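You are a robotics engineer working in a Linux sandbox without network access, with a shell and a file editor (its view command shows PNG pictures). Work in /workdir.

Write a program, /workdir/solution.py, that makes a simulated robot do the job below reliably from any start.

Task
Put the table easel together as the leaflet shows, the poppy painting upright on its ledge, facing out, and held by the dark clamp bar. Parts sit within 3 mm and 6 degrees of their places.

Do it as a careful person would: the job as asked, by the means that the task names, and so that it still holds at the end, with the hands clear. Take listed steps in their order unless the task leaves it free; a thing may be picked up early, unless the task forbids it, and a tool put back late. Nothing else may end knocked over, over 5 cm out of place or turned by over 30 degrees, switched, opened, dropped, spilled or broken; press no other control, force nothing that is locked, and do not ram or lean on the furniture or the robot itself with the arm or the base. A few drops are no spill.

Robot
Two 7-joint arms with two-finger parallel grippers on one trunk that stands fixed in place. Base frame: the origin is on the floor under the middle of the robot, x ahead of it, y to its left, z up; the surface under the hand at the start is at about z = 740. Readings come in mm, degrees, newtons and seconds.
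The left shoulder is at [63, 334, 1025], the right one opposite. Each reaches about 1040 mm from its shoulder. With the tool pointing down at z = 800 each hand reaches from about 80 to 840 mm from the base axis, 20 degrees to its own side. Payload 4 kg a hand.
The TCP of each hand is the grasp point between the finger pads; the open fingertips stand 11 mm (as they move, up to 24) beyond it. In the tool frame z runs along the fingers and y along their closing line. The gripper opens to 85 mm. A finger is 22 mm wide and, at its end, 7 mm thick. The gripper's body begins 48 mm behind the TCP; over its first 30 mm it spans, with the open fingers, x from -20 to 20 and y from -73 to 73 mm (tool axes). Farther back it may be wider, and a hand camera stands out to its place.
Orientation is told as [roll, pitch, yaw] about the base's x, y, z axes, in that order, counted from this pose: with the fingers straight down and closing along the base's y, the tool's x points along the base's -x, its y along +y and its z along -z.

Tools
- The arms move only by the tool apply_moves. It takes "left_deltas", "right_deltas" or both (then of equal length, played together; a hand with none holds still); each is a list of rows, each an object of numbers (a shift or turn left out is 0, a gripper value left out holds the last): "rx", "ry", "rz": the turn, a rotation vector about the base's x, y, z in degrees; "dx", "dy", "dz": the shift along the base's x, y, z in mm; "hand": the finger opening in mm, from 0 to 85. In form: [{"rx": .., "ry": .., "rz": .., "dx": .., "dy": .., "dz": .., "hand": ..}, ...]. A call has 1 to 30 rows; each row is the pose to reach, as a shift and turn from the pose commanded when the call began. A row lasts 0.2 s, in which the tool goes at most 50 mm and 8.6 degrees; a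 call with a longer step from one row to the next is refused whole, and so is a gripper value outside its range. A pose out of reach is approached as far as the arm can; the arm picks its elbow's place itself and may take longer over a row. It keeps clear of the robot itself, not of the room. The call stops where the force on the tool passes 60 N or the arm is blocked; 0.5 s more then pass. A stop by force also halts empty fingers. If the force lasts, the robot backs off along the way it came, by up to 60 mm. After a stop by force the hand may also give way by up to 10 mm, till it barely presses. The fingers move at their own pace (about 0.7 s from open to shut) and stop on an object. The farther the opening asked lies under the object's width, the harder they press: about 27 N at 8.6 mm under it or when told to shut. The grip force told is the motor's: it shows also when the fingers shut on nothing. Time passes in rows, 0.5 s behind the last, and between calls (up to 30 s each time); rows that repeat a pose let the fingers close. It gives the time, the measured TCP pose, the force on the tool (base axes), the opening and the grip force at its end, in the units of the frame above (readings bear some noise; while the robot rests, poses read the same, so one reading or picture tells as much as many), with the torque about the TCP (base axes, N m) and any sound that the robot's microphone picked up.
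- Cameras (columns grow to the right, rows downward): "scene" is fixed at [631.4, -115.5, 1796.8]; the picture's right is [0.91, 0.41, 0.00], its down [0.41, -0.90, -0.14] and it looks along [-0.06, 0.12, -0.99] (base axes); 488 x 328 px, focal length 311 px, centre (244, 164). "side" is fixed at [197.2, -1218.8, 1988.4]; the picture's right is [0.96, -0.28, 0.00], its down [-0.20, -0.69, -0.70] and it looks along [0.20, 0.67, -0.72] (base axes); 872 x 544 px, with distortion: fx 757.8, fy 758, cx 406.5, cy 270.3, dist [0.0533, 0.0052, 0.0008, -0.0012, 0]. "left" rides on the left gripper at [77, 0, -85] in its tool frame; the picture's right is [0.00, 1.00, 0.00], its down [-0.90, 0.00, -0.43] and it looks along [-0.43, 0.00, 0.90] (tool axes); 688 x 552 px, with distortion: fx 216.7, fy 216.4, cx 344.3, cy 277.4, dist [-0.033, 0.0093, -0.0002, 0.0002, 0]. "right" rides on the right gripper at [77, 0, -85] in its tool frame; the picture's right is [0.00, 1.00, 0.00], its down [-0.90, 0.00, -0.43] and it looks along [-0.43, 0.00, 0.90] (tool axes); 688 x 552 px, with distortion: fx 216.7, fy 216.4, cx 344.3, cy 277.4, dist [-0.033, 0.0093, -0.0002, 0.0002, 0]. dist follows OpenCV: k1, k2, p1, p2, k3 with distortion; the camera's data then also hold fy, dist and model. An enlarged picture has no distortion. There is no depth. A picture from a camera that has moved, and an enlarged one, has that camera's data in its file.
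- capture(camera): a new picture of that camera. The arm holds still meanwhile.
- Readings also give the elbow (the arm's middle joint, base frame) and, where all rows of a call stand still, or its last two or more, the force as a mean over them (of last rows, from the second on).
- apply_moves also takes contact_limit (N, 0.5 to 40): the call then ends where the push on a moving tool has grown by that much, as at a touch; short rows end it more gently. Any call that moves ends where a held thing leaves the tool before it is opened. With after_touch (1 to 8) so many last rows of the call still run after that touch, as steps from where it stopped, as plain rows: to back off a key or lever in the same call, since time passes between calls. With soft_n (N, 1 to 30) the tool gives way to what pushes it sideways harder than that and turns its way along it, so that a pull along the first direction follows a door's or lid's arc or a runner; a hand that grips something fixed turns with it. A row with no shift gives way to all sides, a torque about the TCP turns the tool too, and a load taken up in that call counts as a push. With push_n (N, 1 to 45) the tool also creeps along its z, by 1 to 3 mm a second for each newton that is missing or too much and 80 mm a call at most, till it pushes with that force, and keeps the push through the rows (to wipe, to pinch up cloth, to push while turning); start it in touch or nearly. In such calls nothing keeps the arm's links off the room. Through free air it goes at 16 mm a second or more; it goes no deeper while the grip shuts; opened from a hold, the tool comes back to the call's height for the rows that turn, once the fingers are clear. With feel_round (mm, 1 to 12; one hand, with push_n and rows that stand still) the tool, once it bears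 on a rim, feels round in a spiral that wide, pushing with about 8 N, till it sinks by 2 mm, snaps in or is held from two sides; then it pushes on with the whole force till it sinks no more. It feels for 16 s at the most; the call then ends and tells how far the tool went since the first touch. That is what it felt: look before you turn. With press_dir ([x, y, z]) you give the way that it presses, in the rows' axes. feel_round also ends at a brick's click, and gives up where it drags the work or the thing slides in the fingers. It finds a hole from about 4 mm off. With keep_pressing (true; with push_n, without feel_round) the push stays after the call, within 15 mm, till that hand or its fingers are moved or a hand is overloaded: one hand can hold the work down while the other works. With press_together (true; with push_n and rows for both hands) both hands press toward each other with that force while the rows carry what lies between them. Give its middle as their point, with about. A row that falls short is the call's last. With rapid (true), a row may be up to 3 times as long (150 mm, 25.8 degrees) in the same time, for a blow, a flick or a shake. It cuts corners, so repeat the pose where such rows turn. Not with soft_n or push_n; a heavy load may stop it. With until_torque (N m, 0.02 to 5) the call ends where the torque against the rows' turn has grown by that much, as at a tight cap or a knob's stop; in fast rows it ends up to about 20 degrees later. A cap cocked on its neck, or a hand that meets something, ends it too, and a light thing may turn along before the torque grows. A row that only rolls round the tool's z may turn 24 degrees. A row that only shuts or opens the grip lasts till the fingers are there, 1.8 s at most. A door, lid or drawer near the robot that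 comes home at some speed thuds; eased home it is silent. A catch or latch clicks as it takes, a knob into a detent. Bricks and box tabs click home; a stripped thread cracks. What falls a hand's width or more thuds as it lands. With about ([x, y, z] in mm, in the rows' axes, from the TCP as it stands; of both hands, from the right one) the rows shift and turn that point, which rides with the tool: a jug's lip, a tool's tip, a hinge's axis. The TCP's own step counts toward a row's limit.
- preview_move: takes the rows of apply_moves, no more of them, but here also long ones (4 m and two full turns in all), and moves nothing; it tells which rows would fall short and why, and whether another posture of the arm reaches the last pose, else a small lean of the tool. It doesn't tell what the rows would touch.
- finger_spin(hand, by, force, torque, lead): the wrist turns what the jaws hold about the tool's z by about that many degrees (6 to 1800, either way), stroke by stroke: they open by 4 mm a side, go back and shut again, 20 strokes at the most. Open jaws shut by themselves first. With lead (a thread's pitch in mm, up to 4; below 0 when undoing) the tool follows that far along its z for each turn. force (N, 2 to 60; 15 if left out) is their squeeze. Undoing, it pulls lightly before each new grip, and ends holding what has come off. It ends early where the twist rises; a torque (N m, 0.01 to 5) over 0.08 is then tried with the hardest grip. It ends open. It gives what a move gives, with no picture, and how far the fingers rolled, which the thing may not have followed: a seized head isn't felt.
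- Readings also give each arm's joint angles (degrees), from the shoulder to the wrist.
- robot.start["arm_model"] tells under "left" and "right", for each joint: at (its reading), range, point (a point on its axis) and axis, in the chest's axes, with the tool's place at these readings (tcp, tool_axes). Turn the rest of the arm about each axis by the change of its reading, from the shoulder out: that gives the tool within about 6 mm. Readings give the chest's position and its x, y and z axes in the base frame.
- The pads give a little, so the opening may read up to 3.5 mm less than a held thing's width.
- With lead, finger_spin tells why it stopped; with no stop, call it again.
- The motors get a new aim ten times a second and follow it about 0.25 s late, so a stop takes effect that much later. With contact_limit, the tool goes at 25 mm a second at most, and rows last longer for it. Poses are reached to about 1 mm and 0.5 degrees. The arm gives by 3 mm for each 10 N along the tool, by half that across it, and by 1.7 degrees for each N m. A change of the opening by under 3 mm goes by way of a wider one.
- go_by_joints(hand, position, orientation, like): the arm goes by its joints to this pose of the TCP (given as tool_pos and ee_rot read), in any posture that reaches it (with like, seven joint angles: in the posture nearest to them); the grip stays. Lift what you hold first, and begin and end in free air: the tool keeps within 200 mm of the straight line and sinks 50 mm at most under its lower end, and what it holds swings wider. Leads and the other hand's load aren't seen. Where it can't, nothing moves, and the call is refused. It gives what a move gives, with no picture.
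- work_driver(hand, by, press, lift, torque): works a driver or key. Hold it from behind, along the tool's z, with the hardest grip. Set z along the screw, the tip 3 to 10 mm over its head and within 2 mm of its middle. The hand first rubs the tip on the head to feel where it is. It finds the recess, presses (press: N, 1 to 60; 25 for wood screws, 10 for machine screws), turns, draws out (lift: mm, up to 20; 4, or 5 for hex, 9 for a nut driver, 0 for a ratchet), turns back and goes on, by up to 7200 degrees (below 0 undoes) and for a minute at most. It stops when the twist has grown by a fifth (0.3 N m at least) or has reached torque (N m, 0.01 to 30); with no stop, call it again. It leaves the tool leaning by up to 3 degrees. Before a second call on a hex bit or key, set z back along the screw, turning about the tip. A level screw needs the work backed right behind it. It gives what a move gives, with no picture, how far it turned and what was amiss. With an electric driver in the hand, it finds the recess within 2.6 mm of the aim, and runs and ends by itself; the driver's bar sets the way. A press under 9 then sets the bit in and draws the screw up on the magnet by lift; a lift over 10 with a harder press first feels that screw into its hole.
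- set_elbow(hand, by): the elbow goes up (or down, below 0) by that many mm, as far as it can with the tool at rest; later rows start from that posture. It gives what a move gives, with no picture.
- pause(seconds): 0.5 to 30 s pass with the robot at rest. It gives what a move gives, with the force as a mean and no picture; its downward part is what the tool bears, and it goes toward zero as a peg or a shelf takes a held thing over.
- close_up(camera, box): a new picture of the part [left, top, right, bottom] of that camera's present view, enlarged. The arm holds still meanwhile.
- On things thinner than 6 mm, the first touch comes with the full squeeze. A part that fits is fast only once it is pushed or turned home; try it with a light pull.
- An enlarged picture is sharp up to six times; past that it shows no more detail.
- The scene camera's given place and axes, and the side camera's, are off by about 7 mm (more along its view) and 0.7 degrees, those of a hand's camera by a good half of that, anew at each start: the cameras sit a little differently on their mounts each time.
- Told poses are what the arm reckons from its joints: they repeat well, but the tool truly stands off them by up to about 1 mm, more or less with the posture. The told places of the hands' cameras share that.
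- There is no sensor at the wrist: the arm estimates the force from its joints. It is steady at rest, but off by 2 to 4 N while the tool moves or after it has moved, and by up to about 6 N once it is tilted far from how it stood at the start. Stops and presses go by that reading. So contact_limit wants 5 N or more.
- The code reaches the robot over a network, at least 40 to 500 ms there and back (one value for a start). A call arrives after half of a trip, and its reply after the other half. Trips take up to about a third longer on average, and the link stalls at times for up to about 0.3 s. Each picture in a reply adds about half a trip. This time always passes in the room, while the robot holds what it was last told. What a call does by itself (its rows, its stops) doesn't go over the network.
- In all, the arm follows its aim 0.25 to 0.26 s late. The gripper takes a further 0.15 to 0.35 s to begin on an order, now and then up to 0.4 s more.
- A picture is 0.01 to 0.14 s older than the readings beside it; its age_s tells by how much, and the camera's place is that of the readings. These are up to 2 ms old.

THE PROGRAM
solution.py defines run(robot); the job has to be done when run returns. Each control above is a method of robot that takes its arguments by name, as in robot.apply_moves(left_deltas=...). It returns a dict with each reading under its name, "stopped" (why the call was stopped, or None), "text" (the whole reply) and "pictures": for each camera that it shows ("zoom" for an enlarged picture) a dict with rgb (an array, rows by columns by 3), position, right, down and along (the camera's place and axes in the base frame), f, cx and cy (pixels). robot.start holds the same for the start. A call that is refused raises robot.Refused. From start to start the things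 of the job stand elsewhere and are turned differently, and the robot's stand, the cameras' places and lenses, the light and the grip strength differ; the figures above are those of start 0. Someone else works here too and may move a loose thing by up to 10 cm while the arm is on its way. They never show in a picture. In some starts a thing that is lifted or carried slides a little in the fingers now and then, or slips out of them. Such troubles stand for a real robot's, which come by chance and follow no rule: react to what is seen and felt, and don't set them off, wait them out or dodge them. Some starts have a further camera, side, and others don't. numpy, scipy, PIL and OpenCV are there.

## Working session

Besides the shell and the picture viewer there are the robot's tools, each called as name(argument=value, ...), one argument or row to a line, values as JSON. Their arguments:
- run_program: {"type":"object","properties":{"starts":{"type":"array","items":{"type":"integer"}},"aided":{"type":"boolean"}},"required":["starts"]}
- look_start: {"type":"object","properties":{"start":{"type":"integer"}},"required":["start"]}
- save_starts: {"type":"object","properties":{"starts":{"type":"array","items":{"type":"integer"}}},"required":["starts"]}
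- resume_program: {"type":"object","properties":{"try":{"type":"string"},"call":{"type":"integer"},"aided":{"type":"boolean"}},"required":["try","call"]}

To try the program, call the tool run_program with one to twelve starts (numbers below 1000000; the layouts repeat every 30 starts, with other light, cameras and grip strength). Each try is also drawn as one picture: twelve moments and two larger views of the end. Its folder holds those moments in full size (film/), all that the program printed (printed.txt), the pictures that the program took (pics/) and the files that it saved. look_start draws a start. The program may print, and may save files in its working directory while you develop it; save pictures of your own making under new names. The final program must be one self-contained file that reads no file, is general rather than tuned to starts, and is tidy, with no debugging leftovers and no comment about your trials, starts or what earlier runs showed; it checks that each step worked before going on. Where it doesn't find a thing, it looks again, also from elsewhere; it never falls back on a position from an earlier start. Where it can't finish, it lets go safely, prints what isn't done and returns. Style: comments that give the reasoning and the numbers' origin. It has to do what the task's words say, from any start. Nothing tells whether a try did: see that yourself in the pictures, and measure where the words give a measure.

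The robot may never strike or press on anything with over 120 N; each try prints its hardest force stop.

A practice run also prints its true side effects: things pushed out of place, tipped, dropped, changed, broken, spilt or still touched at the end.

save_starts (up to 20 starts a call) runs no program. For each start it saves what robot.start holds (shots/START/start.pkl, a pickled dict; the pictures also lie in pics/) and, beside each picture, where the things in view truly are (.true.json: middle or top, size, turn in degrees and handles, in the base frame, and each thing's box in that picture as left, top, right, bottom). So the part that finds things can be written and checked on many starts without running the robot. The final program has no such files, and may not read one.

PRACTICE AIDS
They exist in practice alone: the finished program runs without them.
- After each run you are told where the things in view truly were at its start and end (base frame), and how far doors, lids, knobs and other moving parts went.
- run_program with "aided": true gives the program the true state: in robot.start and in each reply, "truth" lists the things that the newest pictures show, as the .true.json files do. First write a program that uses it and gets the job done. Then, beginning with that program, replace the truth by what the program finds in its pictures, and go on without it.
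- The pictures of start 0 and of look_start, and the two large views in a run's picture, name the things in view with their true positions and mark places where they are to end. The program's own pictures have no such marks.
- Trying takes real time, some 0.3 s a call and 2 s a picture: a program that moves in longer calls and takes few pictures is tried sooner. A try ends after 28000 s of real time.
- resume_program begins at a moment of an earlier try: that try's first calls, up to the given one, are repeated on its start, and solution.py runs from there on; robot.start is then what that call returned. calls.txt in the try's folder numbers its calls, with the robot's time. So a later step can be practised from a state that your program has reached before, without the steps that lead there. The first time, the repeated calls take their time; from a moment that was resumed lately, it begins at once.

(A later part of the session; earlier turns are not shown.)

```bash
cd /workdir && cat src/c_vision.py
```

```text
# ---------------------------------------------------------------------------
# Seeing: shapes are fitted to the edges in the hand cameras' pictures
# ---------------------------------------------------------------------------

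MOUNT_DOUBT = [4] * 3 + [0.8] * 3  # how far a camera sits off its told place
POSTURE_DOUBT = [0.3] * 3 + [0.07] * 3  # how far the arm's reckoning changes from posture to posture

# What is known of a thing beforehand: its pose, with six deviations (own axes) about a pivot.
# A rider goes along with the first thing of a fit, and its deviations are its play on that.
Guess = collections.namedtuple("Guess", "shape pose doubt pivot rider", defaults=[False])
# What the pictures say: its pose, the share of its outline that they bear out, and the samples in view.
Sighting = collections.namedtuple("Sighting", "pose support samples")
SEEN = 0.68  # a true fit has this share of its outline borne out, a chance one less
SURE = 0.93  # with this share there is no need to look for a better one
SCATTER = (qmc.Halton(6, scramble=False).random(1000) - 0.5) * 3.5  # evenly spread, with a deviation of 1


def best_of(sightings):
    return max(filter(None, sightings), key=lambda sighting: sighting.support, default=None)


class View:
    """One picture by a hand's camera; blockers are the hands' (shape, pose) when it was taken."""

    def __init__(self, picture, hand, blockers):
        self.f, self.centre = picture["f"], np.array([picture["cx"], picture["cy"]]) - 0.5
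        rgb = np.asarray(picture["rgb"])
        if "dist" in picture:
            ideal = np.array([[self.f, 0, self.centre[0]], [0, self.f, self.centre[1]], [0, 0, 1]])
            lens = ideal.copy()
            lens[1, 1] = picture["fy"]
            rgb = cv2.undistort(rgb, lens, np.asarray(picture["dist"], float), None, ideal)
        self.rgb = cv2.GaussianBlur(rgb.astype(np.float32), (0, 0), 0.7)
        self.size = np.array(rgb.shape[1::-1])
        # The camera's axes are told more finely than the tool's angles.
        axes = Rotation.from_matrix(np.c_[picture["right"], picture["down"], picture["along"]]).as_matrix()
        self.tool = pose(axes @ MOUNT[:3, :3].T, hand.at[:3, 3])
        self.hand, self.blockers, self.jitter = hand, blockers, np.zeros(6)
        self.place()

    def place(self):
        self.camera = moved(self.tool @ self.hand.mount, self.jitter)

    def project(self, points):
        """Pixel positions and depths."""
        local = apply(inv(self.camera), points)
        return local[..., :2] / np.maximum(local[..., 2:], 1) * self.f + self.centre, local[..., 2]

    def contains(self, pixels, depth):
        return (depth > 30) & ((pixels > 4) & (pixels < self.size - 5)).all(-1)

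    def colours(self, pixels):
        return cv2.remap(self.rgb, pixels.astype(np.float32), None, cv2.INTER_LINEAR, borderMode=cv2.BORDER_REPLICATE)


def visible_edges(view, shape, T, others):
    """The edge samples that should show: their numbers, their places on the shape, and which are outlines."""
    eye = apply(inv(T), view.camera[:3, 3])
    sight = unit(eye - shape.points)
    facing1, facing2 = (sight * shape.normal1).sum(1), (sight * shape.normal2).sum(1)
    bend = (shape.normal1 * shape.normal2).sum(1)
    outline = facing1 * facing2 <= 0
    crease = (np.minimum(facing1, facing2) > 0.12) & (bend < 0.6)
    which = np.nonzero(np.where(shape.is_rim, facing1 > 0.25, outline | crease)
                       & (np.abs((sight * shape.tangents).sum(1)) < 0.985)
                       & view.contains(*view.project(apply(T, shape.points))))[0]
    which = which[~shape.hides(shape.points[which], eye, -0.15)]
    for things, grown in ((others, -0.15), (view.blockers, 1.0)):
        for other, O in things:
            rel = inv(O) @ T
            which = which[~other.hides(apply(rel, shape.points[which]), apply(rel, eye), grown)]
    # A rounded edge shows inside the sharp one: at the tangent if an outline, else mid-way round.
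    middle = (shape.normal1 + shape.normal2)[which]
    across = unit(np.cross(sight[which], shape.tangents[which]))
    across *= np.sign((across * middle).sum(1, keepdims=True))
    out = np.where(outline[which, None], across, unit(middle))
    points = shape.points[which] + shape.rounding[which, None] * (out - middle / (1 + bend[which, None]))
    return which, points, (outline | shape.is_rim)[which]


class Trace:
    """A shape's edges in one view, with the colour steps found across each, within reach mm."""

    def __init__(self, view, shape, T, others, reach):
        self.view = view
        which, self.points, self.outline = visible_edges(view, shape, T, others)
        if not len(which):
            return
        pixels, depth = view.project(apply(T, self.points))
        along = unit(view.project(apply(T, self.points + shape.tangents[which]))[0] - pixels)
        self.normal = along[:, ::-1] * (1, -1)
        self.scale = view.f / depth  # pixels a mm
        span = int(np.clip(reach * np.median(self.scale), 3, 90)) + 2
        steps = np.arange(-span, span + 1)
        line = pixels[:, None] + steps[:, None] * self.normal[:, None]
        profile = sum(view.colours(line + k * along[:, None]) for k in (-1.5, 0, 1.5)) / 3
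        slope = np.linalg.norm(profile[:, 2:] - profile[:, :-2], axis=2) / 2
        before, here, after = slope[:, :-2], slope[:, 1:-1], slope[:, 2:]
        # Steps count by contrast, so that edges in the shade weigh as much as lit ones.
        contrast = here / (profile[:, 2:-2].mean(2) + 60)
        peaks = np.where((here >= before) & (here > after), contrast, 0)
        best = np.argsort(-peaks, axis=1)[:, :5]
        fine = steps[2:-2] + 0.5 * (before - after) / np.minimum(before - 2 * here + after, -1e-6)
        self.found = np.take_along_axis(fine, best, 1) + (pixels * self.normal).sum(1, keepdims=True)
        self.strength = np.clip((np.take_along_axis(peaks, best, 1) - 0.02) / 0.06, 0, 1)
        # The samples of one edge share their errors: a long edge counts by the root of its length.
        edge = shape.edge[which]
        self.weight = np.where(self.outline, 1.0, 0.25) / np.sqrt(np.bincount(edge)[edge])

    def match(self, T, width):
        """Each sample's best step: how far off it is (pixels) and how well it agrees (0 to 1)."""
        pixels, _ = self.view.project(apply(T, self.points))
        miss = self.found - (pixels * self.normal).sum(1, keepdims=True)
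        agree = self.strength / (1 + (miss / np.hypot(width * self.scale, 1.0)[:, None]) ** 2) ** 2
        best = agree.argmax(1)[:, None]
        return np.take_along_axis(miss, best, 1)[:, 0], np.take_along_axis(agree, best, 1)[:, 0]

    def equations(self, T, pivot, width):
        """Weighted slopes and misses, for small moves of the thing, of this view and of the camera on its mount."""
        camera, tool_axes = self.view.camera, self.view.tool[:3, :3]
        miss, agree = self.match(T, width)
        points = apply(T, self.points)
        local = apply(inv(camera), points)
        slope = np.c_[self.normal, -(self.normal * local[:, :2]).sum(1) / local[:, 2]]
        slope = slope * self.scale[:, None] @ camera[:3, :3].T  # pixels a mm, base axes
        spin, sway = (np.radians(np.cross(arm, slope)) for arm in (points - apply(T, pivot), camera[:3, 3] - points))
        weight = np.sqrt(self.weight * agree) / np.hypot(0.7, 0.3 * width * self.scale)
        return np.c_[slope, spin, -slope, sway, -slope @ tool_axes, sway @ tool_axes] * weight[:, None], miss * weight


def belief(miss, doubt, axes=np.eye(3), slopes=np.eye(6)):
    """Weighted slopes and misses that draw a pose to where it is believed to be."""
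    weights = np.kron(np.eye(2), axes.T) / np.asarray(doubt, float)[:, None]
    return weights @ slopes, weights @ miss


def beliefs(guesses, poses):
    """For each guess: which poses it bears on, and its equations."""
    for i, (guess, T) in enumerate(zip(guesses, poses)):
        believed, drag = guess.pose @ shift(*guess.pivot), np.eye(6) * guess.rider
        if guess.rider:
            believed = poses[0] @ inv(guesses[0].pose) @ believed
            drag[:3, 3:] = np.radians(np.cross(np.eye(3), believed[:3, 3] - apply(poses[0], guesses[0].pivot))).T
        miss = gap(T @ shift(*guess.pivot), believed)
        yield [i, 0], belief(miss, guess.doubt, believed[:3, :3], np.c_[np.eye(6), -drag])


def least_squares(terms, count):
    """Small moves for so many poses, from terms that each give some poses' numbers and their equations."""
    H, b = np.zeros((6 * count, 6 * count)), np.zeros(6 * count)
    for numbers, (slopes, misses) in terms:
        index = (6 * np.array(numbers)[:, None] + np.arange(6)).ravel()
        slopes = slopes[:, :len(index)]
        np.add.at(H, np.ix_(index, index), slopes.T @ slopes)
        np.add.at(b, index, slopes.T @ misses)
    return np.linalg.solve(H, b).reshape(-1, 6)


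def fit(views, guesses, others, reach, calibrated=()):
    """Fits the guessed things, up to reach mm off, to the views; others only hide them.

    Robust least squares over the things' poses, a small shift of each view and the camera
    mounts of the hands that are to be calibrated. Gives a Sighting for each guess.
    """
    poses = [guess.pose for guess in guesses]
    number = {each: len(guesses) + k for k, each in enumerate([*views, *calibrated])}
    for width in [w for w in (16, 8, 4, 2) if w <= reach] + [1.0, 0.5]:
        placed = [(guess.shape, T) for guess, T in zip(guesses, poses)]
        traces = [(i, Trace(view, *placed[i], others + placed[:i] + placed[i + 1:], 1.5 * width + 0.5))
                  for i in range(len(guesses)) for view in views]
        traces = [(i, trace) for i, trace in traces if len(trace.points)]
        for _ in range(4):
            terms = list(beliefs(guesses, poses))
            terms += [([number[view]], belief(-view.jitter, POSTURE_DOUBT)) for view in views]
            terms += [([number[hand]], belief(gap(hand.mount, MOUNT), MOUNT_DOUBT)) for hand in calibrated]
            terms += [([i] + [number[each] for each in (trace.view, trace.view.hand) if each in number],
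                       trace.equations(poses[i], guesses[i].pivot, width)) for i, trace in traces]
            step = least_squares(terms, len(guesses) + len(number))
            poses = [moved(T @ shift(*guess.pivot), g) @ inv(shift(*guess.pivot))
                     for guess, T, g in zip(guesses, poses, step)]
            for hand in calibrated:
                hand.mount = moved(hand.mount, step[number[hand]])
            for view in views:
                view.jitter = view.jitter + step[number[view]]
                view.place()
    sightings = []
    for i, T in enumerate(poses):
        borne_out, total, samples = 0.0, 1e-9, 0
        for trace in (trace for k, trace in traces if k == i):
            weight = trace.weight * trace.outline
            borne_out += weight @ (trace.match(T, 1.0)[1] > 0.2)
            total, samples = total + weight.sum(), samples + trace.outline.sum()
        sightings.append(Sighting(T, borne_out / total, samples))
    DEV.fitted(views, guesses, others, sightings, None)  #DEV
    for view in views:
        view.jitter = np.zeros(6)
        view.place()
    return sightings


def edge_maps(view, blur, known):
    """For eight directions of an edge's normal: how strong a colour step lies within blur pixels.

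    Steps that the known things account for are left out.
    """
    explained = np.zeros(view.rgb.shape[:2], np.uint8)
    for shape, T in known:
        which, points, _ = visible_edges(view, shape, T, [thing for thing in known if thing[1] is not T])
        ends = [view.project(apply(T, points + way * shape.tangents[which]))[0] for way in (-2, 2)]
        cv2.polylines(explained, np.stack(ends, 1).round().astype(np.int32), False, 1, 3)
    dx, dy = (cv2.Sobel(view.rgb, cv2.CV_32F, *order, scale=1 / 8) for order in ((1, 0), (0, 1)))
    light = view.rgb.mean(2) + 60
    maps = []
    for angle in np.arange(8) * np.pi / 8:
        across = np.linalg.norm(dx * np.cos(angle) + dy * np.sin(angle), axis=2)
        along = np.linalg.norm(dy * np.cos(angle) - dx * np.sin(angle), axis=2)
        strength = np.clip(((across - 1.5 * along) / light - 0.02) / 0.08, 0, 1).astype(np.float32)
        strength[explained > 0] = 0
        spread = cv2.dilate(strength, cv2.getStructuringElement(cv2.MORPH_ELLIPSE, (2 * int(blur / 2) + 1,) * 2))
        maps.append(cv2.GaussianBlur(spread, (0, 0), blur / 2))
    return np.array(maps)


def edge_score(view, maps, points, tangents):
    """How well rows of edge samples fall on the maps' steps; out of view they count as chance would."""
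    pixels, depth = view.project(points)
    ahead = view.project(points + tangents)[0] - pixels
    way = np.round(np.arctan2(ahead[..., 0], -ahead[..., 1]) * 8 / np.pi).astype(int) % 8
    cell = np.clip(pixels.round().astype(int), 0, view.size - 1)
    return np.where(view.contains(pixels, depth), maps[way, cell[..., 1], cell[..., 0]], 0.15).mean(-1)


def likeliest(views, shape, expected, candidates, known, count=3):
    """Coarse search among poses in which a shape shows much the same edges as in the expected one."""
    candidates, scores = np.array(candidates), np.zeros(len(candidates))
    axes, places = candidates[:, :3, :3].transpose(0, 2, 1), candidates[:, None, :3, 3]
    for view in views:
        which, _, outline = visible_edges(view, shape, expected, known)
        which = which[outline][::max(1, outline.sum() // 80)]
        if len(which) > 10:
            depth = np.median(view.project(apply(expected, shape.points[which]))[1])
            maps = edge_maps(view, max(1.5, 1.5 * view.f / depth), known)
            scores += edge_score(view, maps, shape.points[which] @ axes + places, shape.tangents[which] @ axes)
    corners, found = shape.corners @ axes + places, []
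    for _ in range(count):
        best = scores.argmax()
        found.append(candidates[best])
        scores[np.linalg.norm(corners - corners[best], axis=2).max(1) < 4] = -1
    return found


def locate(views, guess, others, candidates=()):
    """The best sighting of one thing. A fit may lock onto neighbouring edges, so a poor one is begun anew.

    That is with a wider reach, and from the likeliest of many poses: within the guess's doubt, and those given.
    """
    first = fit(views, [guess], others, 4)[0]
    if first.support > SURE or first.samples < 20:
        return first
    about = guess.pose @ shift(*guess.pivot)
    spread = [about @ moved(np.eye(4), g) @ inv(shift(*guess.pivot)) for g in SCATTER * guess.doubt]
    starts = likeliest(views, guess.shape, guess.pose, spread + list(candidates), others)
    second = best_of(fit(views, [guess], others, 16)
                     + [fit(views, [guess._replace(pose=T)], others, 2)[0] for T in starts])
    return second if second.support > first.support + 0.03 else first  # these may stray: they must do clearly better


def wooden(rgb):
    """Wood, even dark or overexposed, is a quarter redder than blue; the table and the board are not."""
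    return rgb[..., 0] > 1.22 * rgb[..., 2] + 4


def likely_poses(views, shape, stance, area, known, count):
    """Coarse search for a shape that rests on one side (stance) in a level area (its corners), at any yaw.

    Compares the edges of its upper faces with the first view's on a grid; the best places then
    slide along that view's rays, and all the views choose their height.
    """
    upward = np.maximum(shape.normal1 @ stance[2, :3], shape.normal2 @ stance[2, :3])
    sideways = np.minimum(shape.normal1 @ stance[2, :3], shape.normal2 @ stance[2, :3])
    # The painting is so thin that its whole outline shows, and its slate edge hardly stands out from the board.
    which = np.nonzero((upward > 0.1) & (sideways < 0.1) | (shape is PAINTING) & (shape.points[:, 0] < -4.9))[0]
    which = which[::max(1, len(which) // 60)]
    corners = apply(stance, shape.corners)
    low, high = corners.min(0), corners.max(0)
    top = np.r_[(low + high)[:2] / 2, high[2]]
    points, tangents = apply(stance, shape.points[which]) - top, shape.tangents[which] @ stance[:3, :3].T
    pitch = np.clip(shape.radius / 20, 2.5, 10)
    maps = [edge_maps(view, max(1.5, 0.8 * pitch * view.f / view.project(area.mean(0))[1]), known) for view in views]

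    def score(v, spots, yaw):
        return edge_score(views[v], maps[v], spots[:, None] + apply(turn(z=yaw), points), apply(turn(z=yaw), tangents))

    xs, ys = (np.arange(area[:, k].min(), area[:, k].max(), pitch) for k in (0, 1))
    spots = np.array([(x, y, area[0, 2] + high[2] - low[2]) for x in xs for y in ys])
    spots = spots[views[0].contains(*views[0].project(spots))]
    if shape is not PAINTING:
        columns, rows = views[0].project(spots)[0].round().astype(int).T
        spots = spots[wooden(views[0].rgb[rows, columns])]
    if not len(spots):
        return []
    yaws = np.arange(0, 360, 5 if shape.radius > 50 else 15)
    scores = np.array([score(0, spots, yaw) for yaw in yaws])
    found = []
    while len(found) < 6 * count and scores.max() > 0.15:
        y, s = np.unravel_index(scores.argmax(), scores.shape)
        scores[np.ix_(np.abs((yaws - yaws[y] + 180) % 360 - 180) <= 2 * yaws[1],
                      np.linalg.norm(spots - spots[s], axis=1) < 2.5 * pitch)] = 0
        ray = views[0].camera[:3, 3] - spots[s]
        rises = np.arange(-12, 41, 3.0)
        slid = spots[s] + rises[:, None] * ray / ray[2]
        joint = np.mean([score(v, slid, yaws[y]) for v in range(len(views))], 0) - np.abs(rises) / 1000
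        found.append((joint.max(), shift(*slid[joint.argmax()]) @ turn(z=yaws[y]) @ shift(*-top) @ stance))
    return [T for _, T in sorted(found, key=lambda entry: -entry[0])[:count]]
```

```bash
cd /workdir && cat src/f_bench.py src/g_survey.py
```

```text
# ---------------------------------------------------------------------------
# The bench: what lies where, and how a hand gets about without touching it
# ---------------------------------------------------------------------------


class Part:
    def __init__(self, name, shape):
        self.name, self.shape = name, shape
        self.pose = None  # None while it isn't known
        self.place = None  # its pose on the base, once it has been seen home in the easel
        self.origin = None  # the pose from which it was last picked up
        self.asides = 0  # how often it has been set down for another grasp: each time it goes farther

    @property
    def fitted(self):
        return self.place is not None


def swing(A, B, long_way=False):
    """Poses from A to B: the tool's axis tilts the short way while the tool spins about it."""
    tilt = onto(A[:3, 2], B[:3, 2])
    spin = rotvec((turn(*tilt) @ A)[:3, :3].T @ B[:3, :3])[2]
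    spin -= 360 * np.sign(spin) * long_way
    n = int(1 + max(abs(spin), np.linalg.norm(tilt)) / 25)
    return [moved(A, np.r_[B[:3, 3] - A[:3, 3], tilt] * t) @ turn(z=spin * t) for t in np.arange(n + 1) / n]


def room(movers, T, obstacles, far=30.0):
    """How far things that ride with a tool at T (each a shape and its pose in the tool frame) are from obstacles."""
    return min(clearance(shape, T @ hold, *thing, far) for shape, hold in movers for thing in obstacles)


def levelled(T, z):
    """Upright at that height, with the same yaw."""
    return shift(*T[:2, 3], z) @ turn(z=np.degrees(np.arctan2(-T[0, 1], T[1, 1])))


def facing_robot(T):
    """For a shape that is alike from both sides: with its x away from the robot."""
    return T @ turn(z=180 * (T[0, 0] < 0))


class Bench:
    def __init__(self, robot):
        self.robot = robot
        readings = dict(robot.start)
        self.hands = [Hand(robot, readings, "right"), Hand(robot, readings, "left")]
        self.board, self.base = Part("drawing board", BOARD), Part("base", BASE)
        self.posts = [Part("post", POST), Part("post", POST)]
        self.pegs = [Part("peg", PEG), Part("peg", PEG)]
        self.ledge, self.painting = Part("ledge", LEDGE), Part("painting", PAINTING)
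        self.clamp, self.rail = Part("clamp bar", CLAMP), Part("top rail", RAIL)
        # Large parts come first: once they are known, their edges can't be taken for a smaller one's.
        self.parts = [self.board, self.base, self.ledge, *self.posts, self.painting, self.clamp, self.rail, *self.pegs]
        self.board.pose = shift(500, 0, 740)  # until it is seen: on the table, mid-way in the arms' reach
        self.steps = leaflet_steps(self)
        self.focus = None  # where a part was last lost
        self.leaflet_back = 0.0  # how much of the leaflet's room is known to be free

    def lose(self, part):
        self.focus, part.pose = apply(part.pose, part.shape.middle), None
        self.settle()

    def settle(self):
        """The base stands level on the board, and what is fitted goes with it."""
        if self.base.pose is not None:
            self.base.pose = levelled(facing_robot(self.base.pose), self.board.pose[2, 3])
        for part in self.parts:
            if part.fitted:
                part.pose = None if self.base.pose is None else self.base.pose @ part.place

    def over_board(self, point):
        return (np.abs(apply(inv(self.board.pose), point)[:2]) < BOARD.corners[:, :2].max(0)).all()

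    def floor(self, point):
        """The height of the board, or beside it of the table, under that point."""
        return self.board.pose[2, 3] - (0 if self.over_board(point) else 8)

    def other(self, hand):
        return self.hands[hand is self.hands[0]]

    def things(self, without=()):
        """Shape and pose of all known parts, held ones too."""
        return [(part.shape, part.pose) for part in self.parts if part.pose is not None and part not in without]

    def obstacles(self, hand, without=()):
        other = self.other(hand)
        return self.things([hand.load, *without]) + [(other.shape, other.at), (TABLE, self.board.pose),
                                                     (LEAFLET, self.board.pose @ shift(x=self.leaflet_back))]

    def route(self, hand, movers, start, goal, obstacles, long_way):
        """The lowest way from start to goal that leaves 25 mm of room, or as much as its ends have."""
        lowest = min(start[2, 3], goal[2, 3])
        if self.focus is not None and any(part.pose is None for part in self.parts):
            lowest = max(lowest, self.board.pose[2, 3] + 300)  # over whatever got lost, wherever it is
        leaving, arriving = (min(25, room(movers, T, obstacles) - 2) for T in (start, goal))
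        if arriving < -2:
            return None
        highest = max(lowest, self.board.pose[2, 3] + 460)  # the easel's 262 mm, and a load hanging over it
        for level in np.arange(lowest, highest + 1, 35):
            across = swing(hand.chain.raised(start, level), hand.chain.raised(goal, level), long_way)
            legs = ((across, 25), ([start, across[0]], min(8, leaving)), ([across[-1], goal], min(8, arriving)))
            if all(room(movers, T, obstacles) >= wanted for leg, wanted in legs for T in through(leg, 20, 6)):
                return [start] + across + [goal]
        return None

    def go_by_rows(self, hand, paths, opening, limit):
        """Goes to the beginning of the easiest path with a strain under the limit. Gives its number, or None."""
        joints, options = hand.joints, []
        for (k, path), long_way in itertools.product(enumerate(paths), (False, True)):
            way = swing(hand.at, path[0], long_way)
            strain = hand.chain.follow(joints, way + path)[0]
            if strain < limit:
                options.append((strain + 0.4 * len(way) + 0.3 * k, k, long_way))
        for _, k, long_way in sorted(options)[:8]:
            way = self.route(hand, hand.movers(), hand.at, paths[k][0], self.obstacles(hand), long_way)
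            if way and hand.chain.follow(joints, way + paths[k])[0] < 1.5 * limit and hand.reaches(way + paths[k]):
                hand.trail = []
                hand.move(way[1:], opening, 0.6 if hand.load else 1.0)
                hand.trail = way
                return k
        return None

    def travel(self, hand, paths, opening=None):
        """Goes to the beginning of one of the paths (best first) that the arm can follow. Gives its number, or None.

        If none suits the arm's present posture, it takes up another where it parks, far from everything.
        """
        k = self.go_by_rows(hand, paths, opening, EASY)
        if k is not None:
            return k
        options = []
        for k, path in enumerate(paths[:12]):
            start = min(self.parking(hand), key=lambda T: apart(T, path[0])[1])
            options += [(strain + 0.3 * k, start, posture)
                        for posture, strain in zip(*hand.chain.postures(swing(start, path[0]) + path))
                        if strain < 1.5 * EASY]
        for _, start, posture in sorted(options, key=lambda option: option[0])[:3]:
            log('posture change', hand.name, _, posture)  #DEV
            self.park(hand)
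            if hand.change_posture(start, posture):
                k = self.go_by_rows(hand, paths, opening, 2 * EASY)
                if k is not None:
                    return k
        return self.go_by_rows(hand, paths, opening, 2 * EASY) if hand.load else None

    def parking(self, hand):
        """Upright poses in front of the hand's own shoulder, well above the finished easel."""
        spot = hand.chain.points[1] * (1, 1, 0) + (380, 70 * hand.side, self.board.pose[2, 3] + 340)
        return [shift(*spot) @ turn(z=-yaw * hand.side) @ DOWN for yaw in (135, 90, 180, 45, 225, 0, 270, 315)]

    def park(self, hand):
        spots = self.parking(hand)
        while apart(hand.at, spots[0])[0] > 20 and self.go_by_rows(hand, [[T] for T in spots], None, np.inf) is None:
            back, hand.trail = hand.trail[::-1], []
            if not back or min(room(hand.movers(), T, self.obstacles(hand)) for T in through(back, 20, 6)) < 3:
                raise Setback(f"the {hand.name} arm finds no way back")
            hand.move(back, pace=0.6)
        if hand.opening < 80 and not hand.load:
            hand.grip(85)
        if wound_up(hand.joints)[0]:
            for posture in hand.chain.postures(spots[:1])[0][:3]:
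                if hand.change_posture(spots[0], posture):
                    break

    def face(self, hand, target, directions, distance, rolls=(180, 90, -90, 0), spread=10):
        """Brings the camera to that distance from the target, in one of the directions (azimuth, elevation).

        It then sees spread degrees around the target at least.
        """
        obstacles, other = self.obstacles(hand), self.other(hand)
        # The lens is wide: the hand may stand more upright than the line of sight, most so when side-on.
        steeper = {180: 20 - spread, 90: 48 - spread, -90: 48 - spread, 0: 10}
        goals = []
        for (azimuth, elevation), roll in itertools.product(directions, rolls):
            eye = apply(shift(*target) @ turn(z=azimuth) @ turn(y=-elevation), (distance, 0, 0))
            T = viewpoint(eye, azimuth, min(90, elevation + steeper[roll]), roll)
            if room(hand.movers(), T, obstacles) > 25 and clearance(hand.shape, T, other.shape, other.at, 70) > 60:
                goals.append([T])
        return self.travel(hand, goals) is not None

    def view(self, hand, points, margin=0.0):
        """An enlarged picture of the points and of margin mm around them."""
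        points = (np.reshape(points, (-1, 1, 3)) + margin * np.vstack([np.eye(3), -np.eye(3)])).reshape(-1, 3)
        return View(hand.picture(points), hand, [(each.shape, each.at) for each in self.hands])


# ---------------------------------------------------------------------------
# Finding things
# ---------------------------------------------------------------------------

LEVEL = [0.1, 0.1]  # doubt in roll and pitch for what stands on the table
LARGE_SQUARE, SMALL_SQUARE = 240, 130  # mm from a searched square's middle to its sides

# The sides on which a part may rest, the usual one first.
ON_SIDE, ON_END = [turn(y=90), turn(y=-90)], [turn(x=-90), turn(x=90)]
STANCES = {BASE: [np.eye(4)], POST: [ON_END[0], ON_SIDE[0]], PEG: [np.eye(4), ON_END[0]],
           LEDGE: [np.eye(4), *ON_SIDE, turn(x=180), *ON_END], CLAMP: [np.eye(4), *ON_SIDE, *ON_END],
           RAIL: [np.eye(4), ON_SIDE[0], ON_END[0]],
           PAINTING: [np.eye(4), ON_SIDE[0], turn(y=65), turn(x=20) @ ON_SIDE[0], turn(y=30), ON_END[0]]}


def doubt(T, shift_mm, tilt, yaw):
    """Deviations in a part's own axes, from those about the level and the upright axes."""
    return np.r_[[shift_mm] * 3, np.where(np.abs(T[2, :3]) > 0.7, yaw, tilt)]


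class Survey(Bench):
    def spot_base(self, views, area):
        """Roughly, with the cameras as told. Gives whether the base is in the views."""
        sightings = [fit([view], [Guess(BASE, T, [15, 15, 8, *LEVEL, 5], BASE.middle)], [], 8)[0]
                     for view in views for T in likely_poses([view], BASE, np.eye(4), area, [], 4)]
        best = best_of(seen for seen in sightings if seen.support > SEEN and seen.samples > 150)
        log('base', [(round(float(s.support), 2), int(s.samples)) for s in sightings], best and best.pose[:3, 3])  #DEV
        if best:
            self.base.pose = facing_robot(best.pose)
        return best is not None

    def find_base(self, views):
        """In the views at hand, else from other places high above the table."""
        area = apply(shift(z=self.board.pose[2, 3]), box(200, 800, -300, 300, 0, 0))  # where both hands reach
        if self.spot_base(views, area):
            return
        for x, hand in itertools.product((450, 600), self.hands):
            self.park(self.other(hand))
            self.face(hand, np.array([x, 0, area[0, 2]]), [(90 * hand.side, 75)], 450)
            if self.spot_base([self.view(hand, area)], area):
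                return
        raise Impasse("the easel's base isn't to be seen")

    def calibrate(self, hand, earlier):
        """Views of the base with the hand turned and leaning in different ways tell how its camera sits.

        Gives those views, or none if they don't agree, as when the base was moved meanwhile.
        """
        self.park(self.other(hand))
        views, outer = [], 90 * hand.side
        # From 270 mm the hand stays clear of the board, and a mm still spans more than a pixel.
        for azimuth, elevation, roll in ((outer, 40, 0), (180, 50, 180), (-outer, 50, 180), (0, 85, 0)):
            middle = apply(self.base.pose, BASE.middle)
            sights = [(azimuth, min(90, elevation + more)) for more in (0, 15, 30)]
            if self.face(hand, middle, sights[:2], 270, [roll]) or self.face(hand, middle, sights[2:], 270, [roll]):
                views.append(self.view(hand, apply(self.base.pose, BASE.corners), 50))
        # Each view is first brought onto the base by itself: in the joint fit it might catch the wrong edges.
        rough = Guess(BASE, self.base.pose, [10, 10, 10, 1, 1, 3], BASE.middle)
        for view, seen in [(view, locate([view], rough, [])) for view in views]:
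            view.jitter = gap(view.camera, rough.pose @ inv(seen.pose) @ view.camera)
            view.place()
        guesses, hands = [rough._replace(doubt=[10, 10, 10, *LEVEL, 3])], self.hands[:1 + bool(earlier)]
        self.base.pose = fit(earlier + views, guesses, [], 4, hands)[0].pose
        guesses = [Guess(BASE, self.base.pose, [0.1] * 6, BASE.middle)]
        DEV.show('calib')  #DEV
        supports = [fit([view], guesses, [], 1)[0].support for view in earlier + views]
        log('calib', hand.name, gap(MOUNT, hand.mount), self.base.pose[:3, 3], np.array(supports))  #DEV
        return views if len(views) > 2 and min(supports) > SEEN else []

    def look_down(self, spot, half, sights):
        """Two views from above of the square that reaches half mm around a spot of the board, and its corners."""
        hand = self.hands[int(spot[1] > 0)]
        hand = self.other(hand) if hand.load else hand
        self.park(self.other(hand))
        middle = self.board.pose @ shift(*spot)
        views = []
        for azimuth, elevation in sights:
            self.face(hand, middle[:3, 3], [(azimuth, elevation), (azimuth, elevation + 8)], 400, [90, -90])
            views.append(self.view(hand, apply(middle, box(-half, half, -0.8 * half, 0.8 * half, 0, 0))))
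        return views, apply(middle, box(-half, half, -half, half, 0, 0))

    def align_board(self, views):
        guess = Guess(BOARD, self.board.pose, [15, 15, 0.01, 0.01, 0.01, 3], BOARD.middle)
        seen = fit(views, [guess], self.things([self.board]), 16)[0]
        log('board', seen.pose[:3, 3], round(seen.support, 2), seen.samples)  #DEV
        if seen.support > SEEN:
            self.board.pose = seen.pose

    def review(self, views, parts):
        """Brings the loose parts in the views up to date. Gives whether one isn't borne out, and so is missing."""
        for part in parts:
            if not part.fitted and all(hand.load is not part for hand in self.hands):
                guess = Guess(part.shape, part.pose, doubt(part.pose, 1, 1, 2), part.shape.middle)
                seen = locate(views, guess, self.things([part]))
                DEV.compare(part, seen, 'review')  #DEV
                if seen.samples > 100:
                    part.pose = seen.pose if seen.support > SEEN else None
        self.settle()
        return any(part.pose is None for part in parts)

    def at_rest(self, shape, T):
        """Mends what views from above tell poorly: a part doesn't sink in, and one that is all but level is level."""
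        middle = shift(*apply(T, shape.middle))
        level = middle @ turn(*onto(T[:3, :3] @ upper_axis(T), Z)) @ inv(middle) @ T
        if np.abs(apply(level, shape.corners) - apply(T, shape.corners))[:, 2].max() < 3:  # on a batten it is 4 mm
            T = level
        return shift(z=max(0, *(self.floor(corner) - corner[2] for corner in apply(T, shape.corners)))) @ T

    def sightings(self, part, stance, views, area):
        """Where the views show the part resting on that side. Among so many poses, chance ones reach 0.8."""
        known, centre = self.things([part]), shift(*part.shape.middle)
        for T in likely_poses(views, part.shape, stance, area, known, 4):
            part.pose = T
            self.settle()  # what is fitted on the base hides some of it
            guess, others = Guess(part.shape, T, doubt(T, 8, 10, 6), part.shape.middle), self.things([part])
            seen = fit(views, [guess], others, 8)[0]
            if seen.support > 0.55:
                seen = locate(views, guess._replace(pose=seen.pose, doubt=guess.doubt / 2), others)
                T = self.at_rest(part.shape, seen.pose)
                rests = fit(views, [guess._replace(pose=T, doubt=doubt(T, 0.5, 0.7, 2))], others, 2)[0]
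                seen = rests._replace(support=(seen.support + rests.support) / 2)
            # It has to rest on something without reaching into it, and be neither its twin nor its printed likeness.
            room = min(clearance(part.shape, seen.pose, *thing) for thing in known + [(TABLE, self.board.pose)])
            twin = any(shape is part.shape and apart(P @ centre, seen.pose @ centre)[0] < 10 for shape, P in known)
            middle = apply(inv(self.board.pose) @ seen.pose, part.shape.middle)
            printed = middle[2] > 25 and LEAFLET.distance(middle[None])[0] < 0
            log('   cand', part.name, apply(seen.pose, part.shape.middle), round(seen.support, 2), seen.samples, round(room, 1))  #DEV
            if seen.support > 0.8 and seen.samples > 100 and abs(room) < 4 and not twin and not printed:
                yield seen

    def search(self, part, looks):
        """Looks for the part on one side after another. Each of two views leads in turn: in one it may be hidden."""
        best = None
        for stance, order in itertools.product(STANCES[part.shape], (1, -1)):
            seen = best_of(seen for views, area in looks for seen in self.sightings(part, stance, views[::order], area))
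            if seen and (not best or seen.support > best.support + 0.03):
                best = seen
            if best and best.support > 0.87:
                break
        part.pose = best and best.pose
        self.settle()
        DEV.compare(part, best, 'found')  #DEV

    def missing(self, half):
        """The parts to look for in squares of that size: a peg shows well enough only in the small ones."""
        return [part for part in self.parts
                if part.pose is None and not part.fitted and (part.shape is PEG) == (half == SMALL_SQUARE)]

    def look_over(self, spots, half, sights):
        looks = [self.look_down(spot, half, sights) for spot in spots]
        views = [view for pair, _ in looks for view in pair]
        known = [part for part in self.parts[1:] if part.pose is not None]
        self.align_board(views)
        for part in self.missing(half):  # first, as it may cover a known one
            self.search(part, looks)
        if self.review(views, known):
            for part in self.missing(half):
                self.search(part, looks)
        DEV.scene(views, self)  #DEV

    def find_missing(self, near=None, sights=((180, 78), (0, 78))):
        """Looks over stretch after stretch, first around the point given, until all parts are known."""
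        # The board's two halves; the pegs' cradles; all of the board and what lies beside it.
        rounds = [([(-20, -220), (-20, 220)], LARGE_SQUARE), ([(-100, 0)], SMALL_SQUARE),
                  ([(0, -400), (0, 0), (0, 400)], LARGE_SQUARE)]
        grid = [(x, y) for x in (-100, 100) for y in (-300, -100, 100, 300)]
        if near is not None:
            near = apply(inv(self.board.pose), near)[:2]
            rounds = [([near], LARGE_SQUARE), ([near], SMALL_SQUARE)] + rounds
            grid.sort(key=lambda spot: np.linalg.norm(spot - near))
        for k, (spots, half) in enumerate(rounds + [([spot], SMALL_SQUARE) for spot in grid]):
            if k == 0 or self.missing(half):
                self.look_over(spots, half, sights)
        # Of two like parts, the left one goes to the left.
        for left, right in (self.posts, self.pegs):
            if not left.fitted and all(hand.load is None for hand in self.hands) and right.pose is not None:
                if left.pose is None or left.pose[1, 3] < right.pose[1, 3]:
                    left.pose, right.pose = right.pose, left.pose

    def survey(self):
        blockers = [(hand.shape, hand.at) for hand in self.hands]
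        self.find_base([View(hand.lens, hand, blockers) for hand in self.hands])
        self.board.pose = self.base.pose  # the base is set out in the board's middle
        for _ in range(3):
            views = self.calibrate(self.hands[0], [])
            if views and self.calibrate(self.hands[1], views):
                break
            for hand in self.hands:
                hand.mount = MOUNT
            self.find_base([])
        else:
            raise Impasse("the views of the base don't agree")
        self.board.pose = levelled(self.board.pose, self.base.pose[2, 3])
        self.find_missing()
```

```bash
cd /workdir && cat src/h_steps.py
```

```text
# ---------------------------------------------------------------------------
# The leaflet's steps: where each part belongs, and how it may be held on the way there
# ---------------------------------------------------------------------------

SOCKET_Z, FOOT_Z = 38.0, 4.0  # the mouth and the floor of the base's sockets
TIP_Z, SHOULDER_Z = 258.0, 240.0  # on a post
HALF_TURNS = [np.eye(4), turn(z=180), turn(x=180), turn(y=180)]


def pinch(x, y, z, side, tilt, width):
    """A grasp: the tool closing along a part's x, with the middle of its fingertips' end at x, y, z.

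    It leans out to one side by tilt, with the camera on that side.
    """
    return shift(x, y, z) @ turn(x=-side * tilt) @ turn(z=-90 * side) @ DOWN @ shift(z=-fingertip(width))


def width_in(shape, grasp):
    return round(np.ptp(shape.corners @ grasp[:3, 1]))


def upper_axis(P):
    """Which of a part's own axes points up."""
    return max((way * axis for axis in (X, Y, Z) for way in (1, -1)), key=lambda axis: P[2, :3] @ axis)


def passing_grasps(shape, up, new_up):
    """Rows of like grasps, from a part's middle outward, that come from above both now and with new_up pointing up.

    To tip it over, the hand leans half-way toward that side. A peg that has rolled up to a wall
    may be taken askew, as it turns with the closing fingers, and with their very edge.
    """
    body, yaws = (shape.solids[0], (0, 22, -22, 45)) if shape is PEG else (shape.corners, (0,))
    leans = [(tilt, apply(turn(*(yaw + quarter) * up), np.roll(up, 1)))
             for yaw in yaws for tilt in (0, 20, 35) for quarter in (0, 90, 180, 270)]
    for tilt, along in leans if new_up @ up else [(tilt, new_up) for tilt in (45, 35, 55)]:
        axes, across = np.array([up, along]), np.cross(along, up)
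        half, width = np.ptp(body @ axes.T, axis=0) / 2, round(np.ptp(shape.corners @ across))
        middle = ((body @ axes.T).min(0) + half) @ axes + ((shape.corners @ across).min() + width / 2) * across
        lean = np.array([np.cos(np.radians(tilt)), np.sin(np.radians(tilt))])
        outs = sorted(itertools.product(*(np.arange(-3, max(-2, reach - 10), 7) for reach in half)), key=sum)
        # The fingertips' corners stay 2 mm off the board.
        tips = [middle + np.maximum(out, 11 * lean[::-1] + 2 - half) @ axes
                for out in outs + [(-3, 7)] * (tilt == 0) if width < 70 and (half - out).min() < 30]
        for closing in (across, -across):
            tool = np.c_[np.cross(lean @ axes, closing), closing, -lean @ axes]
            yield [pose(tool, tip) @ shift(z=-fingertip(width)) for tip in tips]


class Step:
    way = np.array([0.0, 0.0, -1.0])  # in which the part goes in, in the easel's axes
    side = None  # of the hand that has to do it, if only one can
    push = 8.0  # N, to bring it home
    hover = 30.0  # mm before its mouth, where it is first looked at
    # Where to try if it catches (mm, across its way): steps of a little less than the tightest joint's play.
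    asides = 0.45 * np.array([(0, 0), (0, 0), (0, 0), (0, 1), (0, -1), (1, 0), (-1, 0),
                              (1, 1), (-1, -1), (1, -1), (-1, 1)])
    # Each kind of step also tells its depth (mm from the mouth to the seat), its marks (points of the part
    # by which its place is judged) and its sights (from where the other hand watches, best first: so far
    # round to its own side, and so high, in degrees).

    def __init__(self, bench, part, carriers):
        self.bench, self.part, self.carriers = bench, part, carriers
        self.title = part.name

    @property
    def rims(self):
        """How far short of its seat the part meets edges on which it may catch."""
        return [self.depth]

    def lying(self):
        return self.part.pose

    def alike(self):
        """The poses that the part can't be told from."""
        return [self.part.pose]

    def next_up(self):
        """The part's axes that it should be tipped up to; none if it rests on a side from which it can be taken.

        The fingers can't span its length, so from any other side it goes by way of standing on end.
        """
        if any(P[2, 2] > 0.7 for P in self.alike()):
            return []
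        return [Z] if upper_axis(self.part.pose) @ Y else [Y, -Y]

    def direction(self):
        return self.bench.base.pose[:3, :3] @ self.way

    def short_of_seat(self, mm):
        return shift(*(-mm * self.direction())) @ self.seat()

    def lead_in(self):
        """The last poses of the carry."""
        return [self.short_of_seat(self.depth + self.hover)]

    def to_go(self):
        return gap(self.part.pose, self.seat())[:3] @ self.direction()

    def off(self, mm):
        """Distance and angle of the part from the pose so far short of its seat."""
        T = self.short_of_seat(mm)
        misses = apply(self.part.pose, self.marks) - apply(T, self.marks)
        return np.linalg.norm(misses, axis=1).max(), apart(T, self.part.pose)[1]

    def known(self):
        return all(each.pose is not None for each in [self.part, *self.carriers])

    def engaged(self):
        """Whether the part is so far in that it stays there by itself."""
        if not self.known():
            return False
        dist, angle = self.off(self.to_go())
        return self.to_go() < self.rims[-1] - 4 and dist < 10 and angle < 15

    def seated(self):
        """Sideways its joint holds it truer than a picture can tell, so the depth decides. The task allows 3 mm."""
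        misses = apply(self.part.pose, self.marks) - apply(self.seat(), self.marks)
        return self.engaged() and np.abs(misses @ self.direction()).max() < 2.2


class PostStep(Step):
    depth, push = SOCKET_Z - FOOT_Z, 6.0
    marks = [(0, 0, 0), (0, 0, HOLE_Z)]
    sights = [(20, 30), (40, 40), (40, 55)]

    def __init__(self, bench, part, side):
        super().__init__(bench, part, [bench.base])
        self.side, self.title = side, ("right post", "left post")[side > 0]

    def seat(self):
        return self.bench.base.pose @ shift(0, self.side * POST_Y, FOOT_Z)

    def mouths(self):
        return apply(self.seat(), [(0, 0, self.depth)])

    def alike(self):
        return [self.part.pose @ S for S in HALF_TURNS[:2]]

    def next_up(self):
        return []

    def grasps(self, side):
        """Lists of grasps; a later list is for when no grasp of an earlier one will do."""
        # Held at a slant, a lying post comes upright by half a turn of the wrist. The fingertips reach far
        # beyond its middle where battens lift it. Lying on a narrow side, it is taken the other way across.
        for yaw, width, height in ((90 - 90 * side, 20, 14), (-90, 14, 20), (90, 14, 20)):
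            for beyond in (height / 2 + 5, height / 2 - 2):
                yield [turn(z=yaw) @ pinch(0, 11 * np.cos(np.radians(tilt)) - beyond, z, 1, tilt, width)
                       for z in (82, 100, 120) for tilt in (50, 45, 55, 40, 60)]


class PegStep(Step):
    depth, push, hover = 18.0, 4.0, 14.0
    marks = [(0, 0, 0)]
    sights = [(10, 25), (25, 30), (40, 45)]
    asides = 2.5 * Step.asides  # its round tip finds the hole from 1.5 mm off
    lean = 25.0  # the peg is round: turned about its axis, the hand leans past the post

    def __init__(self, bench, part, post, side):
        super().__init__(bench, part, [post, bench.base])
        self.side, self.title = side, ("right peg", "left peg")[side > 0]
        self.way = np.array([0.0, -side, 0.0])

    @property
    def rims(self):
        return [self.depth - 5]  # a tip that catches is 2 mm in, and the post gives by 3 mm

    def seat(self):
        return self.carriers[0].pose @ shift(0, 7 * self.side, HOLE_Z) @ turn(z=90 - 90 * self.side)

    def mouths(self):
        return apply(self.seat(), [(0, 0, 0)])

    def lying(self):
        # The highlight on its brass pin blurs its tilt and height: it lies level, or stands on its head.
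        P = self.part.pose
        axes, stance, height = (self.bench.base.pose, turn(x=-90), 18) if self.next_up() else (P, np.eye(4), 7)
        lowest = self.bench.floor(P[:3, 3]) + height
        return levelled(pose(axes[:3, :3], P[:3, 3]), P[2, 3] if P[2, 3] > lowest + 4 else lowest) @ stance

    def alike(self):
        return [self.lying() @ turn(y=way * self.lean) for way in (1, -1)]

    def next_up(self):
        return [X, -X, Z, -Z] if upper_axis(self.part.pose) @ Y else []

    def grasps(self, side):
        # By the outer end of its head and leaning outward, so that the 22 mm wide fingers stop short of the post.
        for way in (-side, side):  # to the front if it can: behind, the camera comes close to the painting
            yield [turn(y=way * self.lean) @ pinch(0, 12.3, -1.0, 1, 13, 14)]


class BarStep(Step):
    """A bar that goes over both posts, down to a height above their feet."""

    marks = [(0, -POST_Y, 0), (0, POST_Y, 0)]
    sights = [(10, 20), (25, 20), (45, 20), (65, 15), (80, 20), (40, 40)]
    asides = 0.7 * np.outer((0, 0, 0, 1, -1, 2, -2, 0.5, -0.5, 1.5, -1.5), (0, 1))  # fore and aft the posts taper

    def __init__(self, bench, part, height):
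        super().__init__(bench, part, bench.posts)
        self.height, self.depth = height, TIP_Z - height

    @property
    def rims(self):
        return [height - self.height for height in (TIP_Z, SHOULDER_Z) if height > self.height]

    def short_of_seat(self, mm):
        left, right = (post.pose @ shift(z=self.height + mm) for post in self.carriers)
        up = self.bench.base.pose[:3, 2]
        back = unit(np.cross(left[:3, 3] - right[:3, 3], up))
        return pose(np.c_[back, np.cross(up, back), up], (left + right)[:3, 3] / 2)

    def seat(self):
        return self.short_of_seat(0)

    def mouths(self):
        return np.array([apply(post.pose, (0, 0, TIP_Z)) for post in self.carriers])

    def alike(self):
        return [self.part.pose @ S for S in HALF_TURNS[:4 if self.part.shape is RAIL else 1]]

    def grasps(self, side):
        x, width = self.part.shape.middle[0], np.ptp(self.part.shape.corners[:, 0])
        # The fingertips end just above the bar's underside, or higher where something is in the way.
        if self.part.shape is LEDGE:
            # Low between the posts there is no room for the camera: the hand leans in from outside.
            for z in (4, 8):
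                yield [pinch(x, side * y, z, side, tilt, width) for y, tilt in ((72, 30), (60, 30), (82, 25), (92, 20))]
        else:
            # High over a distant easel the arm only reaches with the hand leaning to its own side.
            for z in (2, 5, 8):
                yield [pinch(x, way * y, z + 11 * np.sin(np.radians(tilt)), way, tilt, width)
                       for way, y, tilt in ((side, 0, 0), (-side, 0, 0), (side, 10, 12), (side, 20, 22),
                                            (side, 30, 0), (side, -25, 0), (side, -25, 12))]


class PaintingStep(Step):
    depth, push = 10.0, 4.0  # from the top of the ledge's lip
    marks = [(0, 0, 0), (0, 0, 120)]
    sights = [(65, 35), (45, 45), (80, 45)]

    def __init__(self, bench, part):
        super().__init__(bench, part, [bench.ledge, *bench.posts])

    def seat(self):
        # Its foot just behind the lip (x = -42) and its top just before the posts (x = -10), by half its
        # thickness and half a mm: only so can the clamp's tab pass it.
        foot = apply(self.bench.ledge.pose, (-36.5, 0, 15))
        top = np.mean([apply(post.pose, (-15.7, 0, 201)) for post in self.bench.posts], 0)
        upright = levelled(shift(*foot) @ pose(self.bench.ledge.pose[:3, :3]), foot[2])
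        back, _, up = apply(inv(upright), top)
        return upright @ turn(y=np.degrees(np.arctan2(back, up)))

    def seated(self):
        return self.off(0)[0] < 2.8  # nothing holds it sideways

    def lead_in(self):
        over = self.short_of_seat(self.depth + self.hover)
        return [shift(*-60 * self.bench.base.pose[:3, 0]) @ over, over]

    def mouths(self):
        return apply(self.seat(), [(0, -90, 10), (0, 90, 10)])

    def grasps(self, side):
        # Over the middle of its top edge, 22 mm deep: it hangs straight, and the rear finger fits between the posts.
        yield [pinch(0, 0, 98, way, tilt, 10) for way, tilt in ((side, 0), (-side, 0), (side, 15))]

    def edges(self):
        """Places on its top and side edges, with the axes of a tool that takes it there once it has fallen flat."""
        grasps = [pinch(0, y, 120, 1, 0, 10) for y in (0, 35, -35, 82, -82)]  # between and beside the posts
        grasps += [pinch(0, 90 * side, z, side, 90, 10) for z in (60, 80, 45, 100, 30, 112) for side in (1, -1)]
        return [grasp @ shift(z=fingertip(10)) @ roll for grasp in grasps for roll in HALF_TURNS[:2]]


def leaflet_steps(bench):
    sides = (1, -1)
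    on_pegs = HOLE_Z + 7  # the pegs' heads are 14 mm thick
    on_painting = on_pegs + 14 + 118  # the groove's floor, and the leaning painting
    return ([PostStep(bench, post, side) for post, side in zip(bench.posts, sides)]
            + [PegStep(bench, peg, post, side) for peg, post, side in zip(bench.pegs, bench.posts, sides)]
            + [BarStep(bench, bench.ledge, on_pegs), PaintingStep(bench, bench.painting),
               BarStep(bench, bench.clamp, on_painting), BarStep(bench, bench.rail, SHOULDER_Z)])
```

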